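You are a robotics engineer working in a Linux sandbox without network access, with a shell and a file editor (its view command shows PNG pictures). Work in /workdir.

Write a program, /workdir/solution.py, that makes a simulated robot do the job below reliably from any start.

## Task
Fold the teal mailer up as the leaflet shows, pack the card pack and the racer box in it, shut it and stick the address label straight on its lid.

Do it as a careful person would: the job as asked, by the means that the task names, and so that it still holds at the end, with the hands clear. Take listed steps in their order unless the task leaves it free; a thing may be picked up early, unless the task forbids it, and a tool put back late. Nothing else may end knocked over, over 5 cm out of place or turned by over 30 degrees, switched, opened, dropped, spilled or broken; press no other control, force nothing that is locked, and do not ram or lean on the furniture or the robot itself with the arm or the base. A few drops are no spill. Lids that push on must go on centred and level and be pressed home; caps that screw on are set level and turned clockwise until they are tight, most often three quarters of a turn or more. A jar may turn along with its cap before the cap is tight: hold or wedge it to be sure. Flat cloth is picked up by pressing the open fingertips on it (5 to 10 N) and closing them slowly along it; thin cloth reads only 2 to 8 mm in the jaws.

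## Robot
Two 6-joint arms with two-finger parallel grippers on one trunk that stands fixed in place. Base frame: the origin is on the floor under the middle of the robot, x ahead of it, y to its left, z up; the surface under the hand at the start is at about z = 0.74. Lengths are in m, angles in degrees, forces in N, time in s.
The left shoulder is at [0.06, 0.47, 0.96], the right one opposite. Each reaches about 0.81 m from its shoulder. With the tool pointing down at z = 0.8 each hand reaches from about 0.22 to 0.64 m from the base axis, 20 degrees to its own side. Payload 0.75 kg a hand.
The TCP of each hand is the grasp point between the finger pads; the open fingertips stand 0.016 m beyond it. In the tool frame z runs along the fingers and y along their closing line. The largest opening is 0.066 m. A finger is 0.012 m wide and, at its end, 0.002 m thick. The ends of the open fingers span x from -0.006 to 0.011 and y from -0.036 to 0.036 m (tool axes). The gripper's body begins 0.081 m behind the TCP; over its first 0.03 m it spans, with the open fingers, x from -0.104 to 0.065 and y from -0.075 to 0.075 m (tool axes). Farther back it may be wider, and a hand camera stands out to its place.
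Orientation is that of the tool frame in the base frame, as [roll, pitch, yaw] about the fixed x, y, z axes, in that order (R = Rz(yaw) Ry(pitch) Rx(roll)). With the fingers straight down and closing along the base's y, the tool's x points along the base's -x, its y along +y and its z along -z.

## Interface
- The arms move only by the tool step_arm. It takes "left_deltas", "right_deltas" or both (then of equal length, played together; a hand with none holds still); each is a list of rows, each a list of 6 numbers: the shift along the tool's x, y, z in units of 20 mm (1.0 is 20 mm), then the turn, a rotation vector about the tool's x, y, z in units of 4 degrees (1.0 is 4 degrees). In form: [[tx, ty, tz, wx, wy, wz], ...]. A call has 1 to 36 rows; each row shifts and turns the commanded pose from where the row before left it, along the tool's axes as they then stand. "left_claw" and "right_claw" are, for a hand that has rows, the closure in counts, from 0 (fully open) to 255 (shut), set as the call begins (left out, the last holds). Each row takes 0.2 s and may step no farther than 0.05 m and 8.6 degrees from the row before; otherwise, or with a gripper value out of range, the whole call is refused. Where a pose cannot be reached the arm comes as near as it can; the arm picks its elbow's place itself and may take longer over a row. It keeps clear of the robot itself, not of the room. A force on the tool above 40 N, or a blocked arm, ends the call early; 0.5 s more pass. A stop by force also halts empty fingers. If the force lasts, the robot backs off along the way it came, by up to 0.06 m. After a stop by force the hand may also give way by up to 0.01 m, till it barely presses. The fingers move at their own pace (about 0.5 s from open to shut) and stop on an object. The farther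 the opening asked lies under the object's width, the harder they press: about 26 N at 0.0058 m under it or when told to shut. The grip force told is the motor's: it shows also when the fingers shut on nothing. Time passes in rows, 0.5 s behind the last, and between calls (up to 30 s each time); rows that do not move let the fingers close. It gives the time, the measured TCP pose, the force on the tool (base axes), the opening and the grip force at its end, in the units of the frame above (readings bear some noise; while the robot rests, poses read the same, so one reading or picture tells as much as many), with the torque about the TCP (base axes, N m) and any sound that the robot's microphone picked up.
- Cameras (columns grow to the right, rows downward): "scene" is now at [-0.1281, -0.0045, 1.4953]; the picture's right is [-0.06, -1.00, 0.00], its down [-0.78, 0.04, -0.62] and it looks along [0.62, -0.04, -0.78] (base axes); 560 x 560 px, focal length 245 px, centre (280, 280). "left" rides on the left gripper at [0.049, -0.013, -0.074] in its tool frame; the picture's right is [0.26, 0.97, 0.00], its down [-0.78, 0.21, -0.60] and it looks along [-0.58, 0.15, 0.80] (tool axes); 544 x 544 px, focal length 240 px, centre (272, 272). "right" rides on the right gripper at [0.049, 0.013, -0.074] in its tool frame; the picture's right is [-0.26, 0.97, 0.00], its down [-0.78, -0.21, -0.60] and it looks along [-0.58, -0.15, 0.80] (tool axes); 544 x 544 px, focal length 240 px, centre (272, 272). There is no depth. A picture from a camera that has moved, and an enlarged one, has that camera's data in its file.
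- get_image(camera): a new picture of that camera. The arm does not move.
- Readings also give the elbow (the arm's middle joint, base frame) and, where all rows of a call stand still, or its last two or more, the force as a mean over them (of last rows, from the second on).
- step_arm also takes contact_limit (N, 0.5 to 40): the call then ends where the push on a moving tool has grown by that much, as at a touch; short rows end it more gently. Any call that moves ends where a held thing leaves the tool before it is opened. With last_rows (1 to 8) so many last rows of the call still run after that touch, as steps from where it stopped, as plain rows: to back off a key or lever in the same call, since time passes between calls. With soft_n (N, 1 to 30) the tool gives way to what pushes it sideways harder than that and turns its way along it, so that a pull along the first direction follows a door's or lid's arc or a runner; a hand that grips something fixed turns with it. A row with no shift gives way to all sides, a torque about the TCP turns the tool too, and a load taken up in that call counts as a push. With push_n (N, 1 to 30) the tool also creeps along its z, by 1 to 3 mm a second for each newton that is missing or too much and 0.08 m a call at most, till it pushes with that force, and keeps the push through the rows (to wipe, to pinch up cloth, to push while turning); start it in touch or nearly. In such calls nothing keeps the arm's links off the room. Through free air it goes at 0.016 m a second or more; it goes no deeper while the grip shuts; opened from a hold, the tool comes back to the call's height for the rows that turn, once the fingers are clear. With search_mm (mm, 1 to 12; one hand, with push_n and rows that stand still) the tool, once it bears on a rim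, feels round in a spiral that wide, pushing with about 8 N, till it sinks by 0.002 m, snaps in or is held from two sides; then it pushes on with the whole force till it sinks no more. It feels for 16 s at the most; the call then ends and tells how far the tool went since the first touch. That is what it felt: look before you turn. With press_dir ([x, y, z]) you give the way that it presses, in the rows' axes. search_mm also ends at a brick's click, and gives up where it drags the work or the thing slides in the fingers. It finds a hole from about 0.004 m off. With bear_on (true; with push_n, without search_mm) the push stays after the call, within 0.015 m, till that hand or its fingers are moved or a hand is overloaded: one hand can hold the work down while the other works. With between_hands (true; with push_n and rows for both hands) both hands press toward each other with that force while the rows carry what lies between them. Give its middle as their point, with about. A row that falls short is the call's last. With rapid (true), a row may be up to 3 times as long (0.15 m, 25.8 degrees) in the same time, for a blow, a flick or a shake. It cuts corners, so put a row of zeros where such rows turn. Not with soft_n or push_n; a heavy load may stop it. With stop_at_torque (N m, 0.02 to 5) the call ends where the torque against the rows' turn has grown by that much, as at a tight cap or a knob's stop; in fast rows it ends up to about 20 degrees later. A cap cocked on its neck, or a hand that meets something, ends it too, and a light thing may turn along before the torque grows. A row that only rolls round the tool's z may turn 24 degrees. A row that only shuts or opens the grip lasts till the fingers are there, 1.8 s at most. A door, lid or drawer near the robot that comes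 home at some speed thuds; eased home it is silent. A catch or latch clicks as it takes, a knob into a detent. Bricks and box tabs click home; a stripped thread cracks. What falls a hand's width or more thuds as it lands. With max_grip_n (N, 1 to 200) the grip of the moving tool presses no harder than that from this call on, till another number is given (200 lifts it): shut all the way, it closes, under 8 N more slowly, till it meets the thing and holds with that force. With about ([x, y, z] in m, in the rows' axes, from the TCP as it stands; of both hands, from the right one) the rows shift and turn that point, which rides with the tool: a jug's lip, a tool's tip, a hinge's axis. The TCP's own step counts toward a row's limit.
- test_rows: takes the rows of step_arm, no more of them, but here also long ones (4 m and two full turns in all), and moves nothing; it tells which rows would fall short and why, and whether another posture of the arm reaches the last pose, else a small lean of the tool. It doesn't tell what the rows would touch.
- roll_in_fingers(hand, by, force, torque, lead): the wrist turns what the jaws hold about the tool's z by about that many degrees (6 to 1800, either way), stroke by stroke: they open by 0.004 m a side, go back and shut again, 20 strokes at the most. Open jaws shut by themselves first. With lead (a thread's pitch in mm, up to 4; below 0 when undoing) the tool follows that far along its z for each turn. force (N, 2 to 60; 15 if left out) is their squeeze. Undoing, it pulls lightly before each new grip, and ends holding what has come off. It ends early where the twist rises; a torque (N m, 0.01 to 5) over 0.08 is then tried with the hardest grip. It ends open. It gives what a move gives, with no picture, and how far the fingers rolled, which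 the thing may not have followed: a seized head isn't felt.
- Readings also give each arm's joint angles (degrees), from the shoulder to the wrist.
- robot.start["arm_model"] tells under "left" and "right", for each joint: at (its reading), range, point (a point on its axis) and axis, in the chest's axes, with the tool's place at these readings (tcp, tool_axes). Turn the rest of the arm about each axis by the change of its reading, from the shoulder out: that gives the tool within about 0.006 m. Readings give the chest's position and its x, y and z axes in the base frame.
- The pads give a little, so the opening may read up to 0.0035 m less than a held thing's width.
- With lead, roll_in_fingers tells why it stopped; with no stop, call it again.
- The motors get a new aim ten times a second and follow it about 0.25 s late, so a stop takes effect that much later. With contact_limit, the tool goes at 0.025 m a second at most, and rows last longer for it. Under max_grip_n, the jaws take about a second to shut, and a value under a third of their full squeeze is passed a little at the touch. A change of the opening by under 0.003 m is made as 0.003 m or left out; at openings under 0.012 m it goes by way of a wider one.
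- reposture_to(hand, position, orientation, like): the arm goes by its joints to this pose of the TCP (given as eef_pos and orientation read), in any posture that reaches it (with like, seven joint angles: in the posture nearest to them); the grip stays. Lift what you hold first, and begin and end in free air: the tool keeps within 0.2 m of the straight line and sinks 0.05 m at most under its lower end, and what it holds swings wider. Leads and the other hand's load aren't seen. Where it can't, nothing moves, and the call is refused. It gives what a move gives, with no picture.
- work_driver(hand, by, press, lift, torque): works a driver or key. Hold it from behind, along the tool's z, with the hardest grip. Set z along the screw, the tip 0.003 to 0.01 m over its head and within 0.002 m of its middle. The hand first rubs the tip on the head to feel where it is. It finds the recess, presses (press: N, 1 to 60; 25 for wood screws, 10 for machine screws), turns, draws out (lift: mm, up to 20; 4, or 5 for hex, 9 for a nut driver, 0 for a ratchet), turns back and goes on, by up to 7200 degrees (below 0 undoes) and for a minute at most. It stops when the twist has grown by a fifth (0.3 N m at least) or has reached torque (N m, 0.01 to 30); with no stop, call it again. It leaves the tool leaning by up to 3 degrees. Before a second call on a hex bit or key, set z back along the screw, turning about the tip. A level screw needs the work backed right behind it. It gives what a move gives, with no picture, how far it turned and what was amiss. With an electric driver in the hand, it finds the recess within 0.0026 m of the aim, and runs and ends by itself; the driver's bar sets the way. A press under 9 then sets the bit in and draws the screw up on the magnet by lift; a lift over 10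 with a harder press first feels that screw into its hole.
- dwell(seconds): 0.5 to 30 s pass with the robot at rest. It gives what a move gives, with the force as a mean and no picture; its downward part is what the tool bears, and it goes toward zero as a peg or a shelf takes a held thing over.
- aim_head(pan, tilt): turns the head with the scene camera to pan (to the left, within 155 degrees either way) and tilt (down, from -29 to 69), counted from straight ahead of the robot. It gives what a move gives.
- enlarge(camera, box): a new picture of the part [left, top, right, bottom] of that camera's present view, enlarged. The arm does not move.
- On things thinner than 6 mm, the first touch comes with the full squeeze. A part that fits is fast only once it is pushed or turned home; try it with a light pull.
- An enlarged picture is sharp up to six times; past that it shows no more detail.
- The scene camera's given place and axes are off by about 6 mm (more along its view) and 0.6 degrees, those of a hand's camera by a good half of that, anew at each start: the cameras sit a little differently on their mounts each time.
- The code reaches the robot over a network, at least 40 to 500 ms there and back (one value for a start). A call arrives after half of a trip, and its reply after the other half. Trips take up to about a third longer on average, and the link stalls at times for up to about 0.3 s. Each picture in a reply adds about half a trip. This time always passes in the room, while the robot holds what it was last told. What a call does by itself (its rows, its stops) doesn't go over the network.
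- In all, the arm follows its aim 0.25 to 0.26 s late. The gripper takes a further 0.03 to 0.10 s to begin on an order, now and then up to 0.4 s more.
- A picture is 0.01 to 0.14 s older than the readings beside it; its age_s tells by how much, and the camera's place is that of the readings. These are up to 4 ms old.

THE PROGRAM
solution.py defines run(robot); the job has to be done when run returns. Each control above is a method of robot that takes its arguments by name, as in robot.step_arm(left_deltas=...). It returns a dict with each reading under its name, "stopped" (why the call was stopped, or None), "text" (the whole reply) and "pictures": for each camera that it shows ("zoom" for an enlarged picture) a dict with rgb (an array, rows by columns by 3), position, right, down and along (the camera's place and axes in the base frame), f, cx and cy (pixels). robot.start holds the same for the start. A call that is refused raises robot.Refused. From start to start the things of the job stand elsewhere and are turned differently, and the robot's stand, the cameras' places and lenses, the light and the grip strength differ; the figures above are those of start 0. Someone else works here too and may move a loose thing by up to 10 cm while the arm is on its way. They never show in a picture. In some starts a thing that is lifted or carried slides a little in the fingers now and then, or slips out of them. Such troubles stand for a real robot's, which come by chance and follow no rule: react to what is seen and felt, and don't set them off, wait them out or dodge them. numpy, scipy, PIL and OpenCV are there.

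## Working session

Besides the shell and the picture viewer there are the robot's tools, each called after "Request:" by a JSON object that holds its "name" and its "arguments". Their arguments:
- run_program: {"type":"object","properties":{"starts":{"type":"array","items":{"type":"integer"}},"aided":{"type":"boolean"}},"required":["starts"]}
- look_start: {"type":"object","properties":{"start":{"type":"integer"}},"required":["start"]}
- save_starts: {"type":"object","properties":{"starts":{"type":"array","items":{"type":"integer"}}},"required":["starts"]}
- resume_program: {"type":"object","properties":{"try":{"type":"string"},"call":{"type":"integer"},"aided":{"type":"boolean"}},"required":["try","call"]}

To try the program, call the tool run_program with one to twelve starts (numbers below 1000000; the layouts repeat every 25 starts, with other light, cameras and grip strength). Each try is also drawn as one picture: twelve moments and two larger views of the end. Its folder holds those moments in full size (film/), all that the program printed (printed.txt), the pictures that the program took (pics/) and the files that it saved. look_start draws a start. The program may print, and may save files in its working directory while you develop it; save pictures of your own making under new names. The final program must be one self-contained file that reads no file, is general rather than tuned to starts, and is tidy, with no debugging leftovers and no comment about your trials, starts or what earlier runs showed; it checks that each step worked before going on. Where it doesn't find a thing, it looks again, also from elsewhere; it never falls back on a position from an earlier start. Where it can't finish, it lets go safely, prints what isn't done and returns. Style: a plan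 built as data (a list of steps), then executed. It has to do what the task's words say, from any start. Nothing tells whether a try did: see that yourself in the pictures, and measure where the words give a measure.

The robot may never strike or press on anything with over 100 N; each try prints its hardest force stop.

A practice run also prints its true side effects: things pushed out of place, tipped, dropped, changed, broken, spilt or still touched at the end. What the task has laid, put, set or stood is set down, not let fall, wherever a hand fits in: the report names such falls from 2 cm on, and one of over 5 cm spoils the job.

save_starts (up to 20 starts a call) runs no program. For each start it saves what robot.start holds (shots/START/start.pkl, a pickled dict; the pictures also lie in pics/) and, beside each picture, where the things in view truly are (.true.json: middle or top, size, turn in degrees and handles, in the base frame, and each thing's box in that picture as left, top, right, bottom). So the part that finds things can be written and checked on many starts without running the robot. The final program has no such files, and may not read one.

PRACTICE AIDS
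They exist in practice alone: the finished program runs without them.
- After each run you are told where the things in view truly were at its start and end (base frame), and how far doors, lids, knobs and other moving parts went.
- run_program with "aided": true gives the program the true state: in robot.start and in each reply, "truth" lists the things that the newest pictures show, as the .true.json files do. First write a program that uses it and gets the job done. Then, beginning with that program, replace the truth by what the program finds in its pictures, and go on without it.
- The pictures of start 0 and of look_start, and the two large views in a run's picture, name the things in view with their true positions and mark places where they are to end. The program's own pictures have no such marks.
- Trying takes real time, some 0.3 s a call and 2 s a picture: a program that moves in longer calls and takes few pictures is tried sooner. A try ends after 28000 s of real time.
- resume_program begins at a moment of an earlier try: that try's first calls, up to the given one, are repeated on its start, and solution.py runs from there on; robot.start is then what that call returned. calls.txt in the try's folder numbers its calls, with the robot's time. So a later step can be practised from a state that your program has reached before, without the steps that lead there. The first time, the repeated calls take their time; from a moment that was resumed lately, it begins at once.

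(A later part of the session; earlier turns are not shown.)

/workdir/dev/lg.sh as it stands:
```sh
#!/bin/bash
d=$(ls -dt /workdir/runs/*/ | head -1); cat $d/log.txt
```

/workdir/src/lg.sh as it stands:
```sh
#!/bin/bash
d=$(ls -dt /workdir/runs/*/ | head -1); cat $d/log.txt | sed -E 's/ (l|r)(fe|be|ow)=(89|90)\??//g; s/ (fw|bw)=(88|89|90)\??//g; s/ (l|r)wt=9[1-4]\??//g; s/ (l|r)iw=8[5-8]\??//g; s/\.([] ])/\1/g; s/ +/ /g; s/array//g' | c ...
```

Request:
{"name": "run_program", "arguments": {"starts": [13], "aided": true}}

```text
start 13: the program ran to its end; ended at 1 s after 3 calls; force stops 0; side effects: none; picture: runs/063_start13/film.png
truly, at the start (base frame, m): teal mailer middle [0.348, 0.0, 0.741], turned -90.0 degrees; card pack middle [0.345, 0.323, 0.758], turned -6.0 degrees; teal mailer inside top [0.352, 0.0, 0.743], turned -90.0 degrees; racer box middle [0.365, 0.452, 0.76], turned -13.0 degrees; address label middle [0.278, -0.348, 0.815], turned -99.0 degrees; teal mailer right outer wall middle [0.347, -0.126, 0.741], turned to -0.0 degrees (shut 90.0, open 0.0); teal mailer left inner wall middle [0.348, 0.197, 0.741], turned to 0.0 degrees (shut 90.0, open 0.0); teal mailer right wall top middle [0.347, -0.162, 0.741], turned to 0.0 degrees (shut 90.0, open 0.0); teal mailer right front ear middle [0.26, -0.115, 0.741], turned to -0.0 degrees (shut 90.0, open 0.0); teal mailer left wall top middle [0.348, 0.162, 0.741], turned to 0.0 degrees (shut 90.0, open 0.0); teal mailer right back ear middle [0.435, -0.115, 0.741], turned to 0.0 degrees (shut 90.0, open 0.0); teal mailer right inner wall middle [0.347, -0.197, 0.741], turned to 0.0 degrees (shut 90.0, open 0.0); teal mailer left outer wall middle [0.348, 0.126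, 0.741], turned to -0.0 degrees (shut 90.0, open 0.0); teal mailer front wall middle [0.259, 0.0, 0.741], turned to 0.0 degrees (shut 90.0, open 0.0); teal mailer back wall middle [0.437, 0.0, 0.741], turned to -0.0 degrees (shut 90.0, open 0.0); teal mailer left back ear middle [0.436, 0.115, 0.741], turned to 0.0 degrees (shut 90.0, open 0.0)
truly, at the end (base frame, m): teal mailer middle [0.348, 0.0, 0.741], turned -90.0 degrees; card pack middle [0.345, 0.323, 0.758], turned -6.0 degrees; teal mailer inside top [0.352, 0.0, 0.743], turned -90.0 degrees; racer box middle [0.365, 0.452, 0.76], turned -13.0 degrees; address label middle [0.278, -0.348, 0.815], turned -99.0 degrees; teal mailer right outer wall middle [0.347, -0.126, 0.741], turned to -0.0 degrees (shut 90.0, open 0.0); teal mailer left inner wall middle [0.348, 0.197, 0.741], turned to 0.0 degrees (shut 90.0, open 0.0); teal mailer right wall top middle [0.347, -0.162, 0.741], turned to 0.0 degrees (shut 90.0, open 0.0); teal mailer right front ear middle [0.26, -0.115, 0.741], turned to -0.0 degrees (shut 90.0, open 0.0); teal mailer left wall top middle [0.348, 0.162, 0.741], turned to 0.0 degrees (shut 90.0, open 0.0); teal mailer right back ear middle [0.435, -0.115, 0.741], turned to 0.0 degrees (shut 90.0, open 0.0); teal mailer right inner wall middle [0.347, -0.197, 0.741], turned to 0.0 degrees (shut 90.0, open 0.0); teal mailer left outer wall middle [0.348, 0.126, 0.741], turned to -0.0 degrees (shut 90.0, open 0.0); teal mailer front wall middle [0.259, 0.0, 0.741], turned to 0.0 degrees (shut 90.0, open 0.0); teal mailer back wall middle [0.437, 0.0, 0.741], turned to -0.0 degrees (shut 90.0, open 0.0); teal mailer left back ear middle [0.436, 0.115, 0.741], turned to 0.0 degrees (shut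 90.0, open 0.0)
truly, parts that move: teal mailer right outer wall turns from 90 (shut) to 0 (open) degrees: -0 at the start, -0 to -0 on the way, -0 at the end; teal mailer left inner wall turns from 90 (shut) to 0 (open) degrees: 0 at the start, 0 to 0 on the way, 0 at the end; teal mailer right wall top turns from 90 (shut) to 0 (open) degrees: 0 at the start, 0 to 0 on the way, 0 at the end; teal mailer right front ear turns from 90 (shut) to 0 (open) degrees: -0 at the start, -0 to -0 on the way, -0 at the end; teal mailer left wall top turns from 90 (shut) to 0 (open) degrees: 0 at the start, 0 to 0 on the way, 0 at the end; teal mailer right back ear turns from 90 (shut) to 0 (open) degrees: 0 at the start, 0 to 0 on the way, 0 at the end; teal mailer right inner wall turns from 90 (shut) to 0 (open) degrees: 0 at the start, 0 to 0 on the way, 0 at the end; teal mailer left outer wall turns from 90 (shut) to 0 (open) degrees: -0 at the start, -0 to -0 on the way, -0 at the end
```

```bash
cd /workdir/src; ./lg.sh 900
```

```text
-1 -1 ['stopped', 'text', 'right hand would fall short', 'truth', 'pictures']
right hand would fall short: row 1 (row 1: the arm would meet the robot's body; short by 0.008 m and 2.0 degrees; no clear posture reaches the last pose from here; it does with the tool turned by [-14.0, 5.0, -1.0] degrees about the base axes)
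1 -1 ['stopped', 'text', 'every row is in reach', 'truth', 'pictures']
every row is in reach
1 1 ['stopped', 'text', 'every row is in reach', 'truth', 'pictures']
every row is in reach
```

```bash
cd /workdir; ls; ls src; wc -l src/*.py; ls runs | tail -20
```

```text
__pycache__
dev
pics
runs
shots
solution.py
src
start0
tmp1.py
tmp2.py
v
d0_dev.py
dry.py
lg.sh
lib.py
mk.py
mont.py
o1.py
o10.py
o11.py
o12.py
o13.py
o14.py
o2.py
o3.py
o4.py
o5.py
o6.py
o7.py
o8.py
o9.py
q.py
s1_core.py
s2_model.py
s3_cal.py
s4_job.py
x1.py
x10.py
x2.py
x3.py
x4.py
x5.py
x6.py
x7.py
x8.py
x9.py
xb.py
xr.py
   95 src/d0_dev.py
    7 src/dry.py
  143 src/lib.py
   10 src/mk.py
   11 src/mont.py
   21 src/o1.py
    6 src/o10.py
   24 src/o11.py
   13 src/o12.py
   24 src/o13.py
   13 src/o14.py
   12 src/o2.py
   15 src/o3.py
   12 src/o4.py
    9 src/o5.py
    9 src/o6.py
   23 src/o7.py
   21 src/o8.py
   13 src/o9.py
    9 src/q.py
  393 src/s1_core.py
  197 src/s2_model.py
   96 src/s3_cal.py
  461 src/s4_job.py
   12 src/x1.py
    9 src/x10.py
   19 src/x2.py
    3 src/x3.py
   16 src/x4.py
   11 src/x5.py
    4 src/x6.py
   11 src/x7.py
   17 src/x8.py
   30 src/x9.py
   37 src/xb.py
    6 src/xr.py
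 1812 total
044_start13
045_start13
046_start13
047_start13
048_start13
049_start13
050_start13
051_start13
052_start13
053_start13
054_start13
055_start13
056_start13
057_start13
058_start13
059_start13
060_start13
061_start13
062_start13
063_start13
```

```bash
cd /workdir/src; cat s1_core.py
```

```text
"""Fold the teal mailer, pack it, shut it and label it.

Lengths are in mm and angles in degrees unless a name says otherwise. The mailer's own frame has its
origin under the middle of its floor, X towards the lid, Y to the left and Z up.
"""
import cv2
import numpy as np
from scipy.ndimage import map_coordinates
from scipy.optimize import least_squares
from scipy.spatial.transform import Rotation

TABLE = 740.0
HANDS = ('left', 'right')
SIDE = {'left': 1, 'right': -1}
OTHER = {'left': 'right', 'right': 'left'}
EX, EY, EZ = np.eye(3)
inv = np.linalg.inv
norm = np.linalg.norm


class Setback(Exception):
    """A step went wrong in a way that another attempt may mend."""


class Slip(Setback):
    """What was between the fingers has left them."""


# ---------------------------------------------------------------- geometry

def vec(*values):
    return np.array(values, float)


def sin(degrees):
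    return np.sin(np.radians(degrees))


def cos(degrees):
    return np.cos(np.radians(degrees))


def wrap(degrees, period=360):
    return (degrees + period / 2) % period - period / 2


def unit(v):
    return np.asarray(v, float) / norm(v)


def spin(rotvec):
    """Rotation matrix of a rotation vector in radians."""
    return cv2.Rodrigues(np.asarray(rotvec, float))[0]


def rotvec_of(rotation):
    return Rotation.from_matrix(rotation[:3, :3]).as_rotvec()


def turn(axis, degrees):
    return spin(unit(axis) * np.radians(degrees))


def pose(rotation=np.eye(3), place=(0, 0, 0)):
    result = np.eye(4)
    result[:3, :3], result[:3, 3] = rotation, place
    return result


def shift(x=0.0, y=0.0, z=0.0):
    return pose(place=(x, y, z))


def nudge(six):
    """Pose of a shift in mm followed by a rotation vector in degrees."""
    return pose(spin(np.radians(six[3:])), six[:3])


def about(point, axis, degrees):
    rotation = turn(axis, degrees)
    return pose(rotation, point - rotation @ point)


def on_table(x, y, yaw, z=0.0):
    return pose(turn(EZ, yaw), (x, y, TABLE + z))


def yaw_of(frame):
    return np.degrees(np.arctan2(frame[1, 0], frame[0, 0]))


def carry(frame, points):
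    return np.asarray(points, float) @ frame[:3, :3].T + frame[:3, 3]


def gap(a, b):
    """Distance and angle between two poses."""
    return norm(a[:3, 3] - b[:3, 3]), np.degrees(norm(rotvec_of(a[:3, :3].T @ b[:3, :3])))


def between(a, b, share):
    rotation = a[:3, :3] @ spin(share * rotvec_of(a[:3, :3].T @ b[:3, :3]))
    return pose(rotation, a[:3, 3] + share * (b[:3, 3] - a[:3, 3]))


def pieces(a, b, stride, twist):
    distance, angle = gap(a, b)
    return max(1, int(np.ceil(max(distance / stride, angle / twist) - 1e-6)))


def attitude(lean_x, lean_y, camera):
    """Tool axes of a hand that leans towards X and Y by these angles, its camera on the side of this bearing."""
    z = -unit([np.tan(np.radians(lean_x)), np.tan(np.radians(lean_y)), 1])
    y = unit(np.cross(z, [cos(camera), sin(camera), 0]))
    return np.column_stack([np.cross(y, z), y, z])


# ---------------------------------------------------------------- arms

TIP = shift(3.7, 0, 16)            # the point between the ends of the fingers, in the tool frame
OPEN = 66.0


class Arm:
    """One arm: its kinematics, the errors found in them, and the lag that friction gives its joints."""

    JOINTS = [0, 1, 3, 4, 5, 6]
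    STIFFNESS = vec(110, 190, 170, 30, 60, 15) * 1000
    SAG = vec(0, 2.35, 1.3, 6, 3, 0)              # degrees for each metre that the hand's weight hangs out
    PLAY = vec(0.17, 0.01, -0.03, 0.15, 0.17, 0.19)
    EASY = np.radians([45, 15, 80, 0, 70, 0])

    def __init__(self, name, start):
        model = {key: np.array(value, float) for key, value in start['arm_model'][name].items()
                 if key in ('at', 'range', 'point', 'axis', 'tcp', 'tool_axes')}
        chest = vec(*start['chest position'])
        self.name = name
        self.zero = np.radians(model['at'][self.JOINTS])
        self.limits = np.radians(model['range'][self.JOINTS])
        self.points = (model['point'][self.JOINTS] + chest) * 1000
        self.axes = np.array([unit(axis) for axis in model['axis'][self.JOINTS]])
        self.tool = pose(Rotation.from_matrix(model['tool_axes'].T).as_matrix(), (model['tcp'] + chest) * 1000)
        self.base, self.offsets = np.eye(4), np.zeros(6)
        self.extra_sag, self.extra_play = np.zeros(6), np.zeros(6)
        self.read(start)
        self.mount = inv(self.told) @ Picture(start['pictures'][name]).camera
        self.restart()

    def chain(self, q):
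        """Tool pose and Jacobian at these joint angles."""
        frame, axes, points = np.eye(4), [], []
        for axis, point, angle in zip(self.axes, self.points, q - self.zero):
            axes.append(frame[:3, :3] @ axis)
            points.append(carry(frame, point))
            rotation = spin(axis * angle)
            frame = frame @ pose(rotation, point - rotation @ point)
        frame = frame @ self.tool
        return frame, np.vstack([np.cross(axes, frame[:3, 3] - np.array(points)).T, np.transpose(axes)])

    def solve(self, target, q):
        """Joint angles near q that give this tool pose, and what they miss it by."""
        weights = vec(1, 1, 1, 200, 200, 200)
        for _ in range(60):
            frame, jacobian = self.chain(q)
            error = np.r_[target[:3, 3] - frame[:3, 3], rotvec_of(target @ inv(frame))] * weights
            if norm(error) < 0.01:
                break
            jacobian = jacobian * weights[:, None]
            step = jacobian.T @ np.linalg.solve(jacobian @ jacobian.T + 10 * np.eye(6), error)
            q = q + step / max(1, np.abs(step).max() / 0.3)
        return q, norm(error)

    def true_tool(self, q):
        return self.base @ self.chain(q + self.offsets)[0]

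    @property
    def tip(self):
        return self.true_tool(self.q) @ TIP

    @property
    def flipped(self):
        return self.q[4] < 0

    def joints_for(self, tip, near=None, flipped=False):
        """Motor angles that bring the fingertips to this pose: near the given ones, or with the wrist bent this way."""
        q, miss = self.solve(inv(self.base) @ tip @ inv(TIP), self.EASY if near is None else near + self.offsets)
        if near is None:
            q = wrap(q, 2 * np.pi)
            if (q[4] < 0) != flipped:
                q = self.solve(inv(self.base) @ tip @ inv(TIP),
                               wrap(q * vec(1, 1, 1, 1, -1, 1) + vec(0, 0, 0, np.pi, 0, np.pi), 2 * np.pi))[0]
        q = q - self.offsets
        if miss > 1 or np.minimum(q - self.limits[:, 0], self.limits[:, 1] - q).min() < np.radians(1):
            raise Setback(f'the {self.name} hand cannot reach {tip[:3, 3].round()}')
        return q

    def reaches(self, *path, flipped=False):
        q = None
        try:
            for tip in path:
                q = self.joints_for(tip, q, flipped)
        except Setback:
            return False
        return True

    def read(self, reply):
        reading = {key[len(self.name) + 1:]: value for key, value in reply.items() if key.startswith(self.name + '_')}
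        rotation = Rotation.from_euler('xyz', reading['orientation'], degrees=True).as_matrix()
        self.told = pose(rotation, vec(*reading['eef_pos']) * 1000)
        self.q = self.solve(self.told, np.radians(reading['joint angles'])[self.JOINTS])[0]
        self.force = vec(*reading.get('mean force', reading['force']))
        self.width = reading['width'] * 1000

    def restart(self, command=None):
        """Take the present place as the goal, as the robot does after a stop."""
        self.command = self.told if command is None else command
        self.aim = self.solve(self.command, self.q)[0]
        self.goal, self.synced = self.tip, command is not None

    def lag(self, q):
        """By how much the joints hang under their aims, and by how much more friction holds them back."""
        frame, jacobian = self.chain(q)
        lever = (jacobian[2] - 120 * np.cross(jacobian[3:].T, frame[:3, 2])[:, 2]) / 1000
        return (np.radians(self.SAG * lever) + self.extra_sag,
                np.radians(self.PLAY + 1.6 * np.abs(lever)) + self.extra_play)

    def aims_along(self, path, force):
        """Motor aims that lead the fingertips along the path in spite of friction, pushing with this force."""
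        sag, play = self.lag(self.q)
        drag = np.clip((self.aim - self.q - sag) / play, -1, 1)
        q, aims, self.run = self.q, [], np.zeros(6)
        for tip in path:
            step = self.joints_for(tip, q) - q
            q = q + step
            self.run = np.where(step * self.run < 0, step, self.run + step)
            drag = np.clip(drag + step / np.radians(0.04), -1, 1)
            sag, play = self.lag(q)
            push = force(tip) if callable(force) else force
            aims.append(q + sag + play * drag + self.chain(q)[1][:3].T @ push / self.STIFFNESS)
        return aims

    def learn_lag(self):
        """After a move through free air, note by how much each joint has stayed behind its aim."""
        sag, play = self.lag(self.q)
        way = np.sign(self.run) * (np.abs(self.run) > np.radians(0.08))
        surprise = np.clip(self.aim - self.q - sag - play * way, -0.01, 0.01) * np.abs(way)
        self.extra_sag += 0.4 * surprise
        self.extra_play = np.clip(self.extra_play + 0.06 * surprise * way, -0.001, 0.004)


class Rig:
    """Both arms and the cameras, moved by true fingertip poses."""

    def __init__(self, robot):
        self.robot = robot
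        self.arm = {hand: Arm(hand, robot.start) for hand in HANDS}
        self.heard = ''

    def call(self, control, **arguments):
        try:
            reply = getattr(self.robot, control)(**arguments)
        except self.robot.Refused as refusal:
            raise Setback(f'{control} was refused: {refusal}')
        if 'left_eef_pos' in reply:
            for arm in self.arm.values():
                arm.read(reply)
        self.heard += ' '.join(line for line in reply['text'].splitlines() if 'click' in line)
        return reply

    @staticmethod
    def in_step(starts, goals, stride, twist):
        """Cut the hands' ways through their goals into equally many short pieces."""
        ways = {hand: [starts[hand]] for hand in goals}
        for i in range(max(map(len, goals.values()))):
            ends = {hand: (ways[hand][-1], goals[hand][min(i, len(goals[hand]) - 1)]) for hand in goals}
            count = max(pieces(*pair, stride, twist) for pair in ends.values())
            for hand, pair in ends.items():
                ways[hand] += [between(*pair, (k + 1) / count) for k in range(count)]
        return ways

    def move(self, goals, stride=25.0, width=None, force=None, free=False, rest=1, carrying=False, **options):
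        """Lead the fingertips straight through their goals, a stride in each fifth of a second.

        goals, width and force are given by hand; free says that the move ends in free air. Unless something is
        being carried, the move goes on when card slips out of the fingers.
        """
        goals = {hand: goal if isinstance(goal, list) else [goal] for hand, goal in goals.items()}
        ways = self.in_step({hand: self.arm[hand].goal for hand in goals}, goals, stride, 6.5)
        aims = {hand: self.arm[hand].aims_along(way[1:], (force or {}).get(hand, np.zeros(3)))
                for hand, way in ways.items()}
        joints = np.hstack([[self.arm[hand].aim, *aims[hand]] for hand in goals])
        joints = np.vstack([np.linspace(a, b, int(np.degrees(np.abs(b - a).max()) / 10) + 2)[1:]
                            for a, b in zip(joints, joints[1:])])
        commands = self.in_step({hand: self.arm[hand].command for hand in goals},
                                {hand: [self.arm[hand].chain(q)[0] for q in joints[:, 6 * i:6 * i + 6]]
                                 for i, hand in enumerate(goals)}, 49, 8.4)
        try:
            self.play({hand: way + way[-1:] * rest for hand, way in commands.items()}, width or {}, options)
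        except Slip:
            if carrying:
                raise
            reached = np.argmin([sum(sum(gap(way[i], self.arm[hand].tip)) for hand, way in ways.items())
                                 for i in range(max(map(len, ways.values())) - 1)])
            return self.move({hand: way[reached + 1:] for hand, way in ways.items()}, stride, width, force, free, rest,
                             **options)
        for hand in goals:
            arm = self.arm[hand]
            arm.command, arm.aim, arm.goal = commands[hand][-1], aims[hand][-1], ways[hand][-1]
            if free and arm.synced:
                arm.learn_lag()

    def play(self, commands, width, options):
        rows = {}
        for hand, way in commands.items():
            steps = [inv(a) @ b for a, b in zip(way, way[1:])]
            rows[hand] = [np.r_[step[:3, 3] / 20, np.degrees(rotvec_of(step)) / 4].tolist() for step in steps]
        claws = {f'{hand}_claw': int(round(255 * (1 - opening / OPEN))) for hand, opening in width.items()}
        for first in range(0, max(map(len, rows.values())), 36):
            deltas = {f'{hand}_deltas': rows[hand][first:first + 36] for hand in rows}
            reply = self.call('step_arm', **deltas, **claws, **options)
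            trouble = reply['stopped'] or next((key for key in reply if 'out of reach' in key), None)
            if trouble:
                note('trouble', {hand: (np.degrees(self.arm[hand].q).round(), gap(self.arm[hand].told, commands[hand][min(first + 36, len(commands[hand]) - 1)])) for hand in rows})  # dev
                for hand in rows:
                    self.arm[hand].restart()
                raise (Slip if 'held thing' in trouble else Setback)(f'a move was stopped: {trouble}')

    def grip(self, hand, width, rest=4, **options):
        self.play({hand: [self.arm[hand].command] * (rest + 1)}, {hand: width}, options)

    def settle(self, *hands, within=0.7):
        for _ in range(3):
            late = {hand: self.arm[hand].goal for hand in hands
                    if gap(self.arm[hand].tip, self.arm[hand].goal)[0] > within}
            if not late:
                break
            self.move(late, free=True)

    def travel(self, goals, width=None):
        """Take the hands through free air to these poses, turning them the way that their joints allow."""
        ends = {hand: (self.arm[hand].q, self.arm[hand].joints_for(goal, flipped=self.arm[hand].flipped))
                for hand, goal in goals.items()}
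        count = max(int(np.degrees(np.abs(b - a).max()) / 6) + 1 for a, b in ends.values())
        ways = {}
        for hand, (a, b) in ends.items():
            arm, ways[hand] = self.arm[hand], []
            for share in np.linspace(0, 1, count + 1)[1:]:
                place = between(arm.goal, goals[hand], share)[:3, 3]
                ways[hand].append(pose((arm.true_tool(a + share * (b - a)) @ TIP)[:3, :3], place))
        self.move(ways, stride=35, width=width, free=True)

    def anchor(self, hand, tip, flipped=False):
        """Go to a pose in free air by its absolute place, after which the robot's aim is known exactly."""
        arm = self.arm[hand]
        q = arm.joints_for(tip, flipped=flipped)
        tool = arm.chain(q)[0]
        self.call('reposture_to', hand=hand, position=(tool[:3, 3] / 1000).tolist(),
                  orientation=Rotation.from_matrix(tool[:3, :3]).as_euler('xyz', degrees=True).tolist(),
                  like=np.insert(np.degrees(q), 2, 0).tolist())
        arm.restart(tool)

    def picture(self, camera):
        picture = Picture(self.call('get_image', camera=camera)['pictures'][camera])
        if camera in HANDS:
            arm = self.arm[camera]
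            picture.q, picture.camera = arm.q, arm.true_tool(arm.q) @ arm.mount
        return picture


class Picture:
    """A picture with the pose and lens of its camera."""

    def __init__(self, data):
        self.rgb = np.asarray(data['rgb'], np.float32)
        self.focal, self.centre = data['f'], vec(data['cx'], data['cy'])
        axes = np.column_stack([data['right'], data['down'], data['along']])
        self.camera = pose(Rotation.from_matrix(axes).as_matrix(), vec(*data['position']) * 1000)
        red, green, blue = cv2.GaussianBlur(self.rgb, (0, 0), 0.6).transpose(2, 0, 1)
        self.light = green
        self.teal = (np.minimum(green, 1.3 * blue) + np.minimum(blue, 1.3 * green)) / 2 - red
        self.tint = (np.minimum(green, blue) - red) / (np.maximum(green, blue) + 15)

    def pixels(self, points, camera=None):
        local = carry(inv(self.camera if camera is None else camera), points)
        return local[..., :2] / np.maximum(local[..., 2:], 1.0) * self.focal + self.centre

    def rays(self, pixels):
        flat = (np.asarray(pixels) - self.centre) / self.focal
        return np.concatenate([flat, np.ones_like(flat[..., :1])], -1) @ self.camera[:3, :3].T

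    @staticmethod
    def sample(layer, pixels, outside=np.nan):
        return map_coordinates(layer, [pixels[..., 1] - 0.5, pixels[..., 0] - 0.5], order=1, cval=outside)
```

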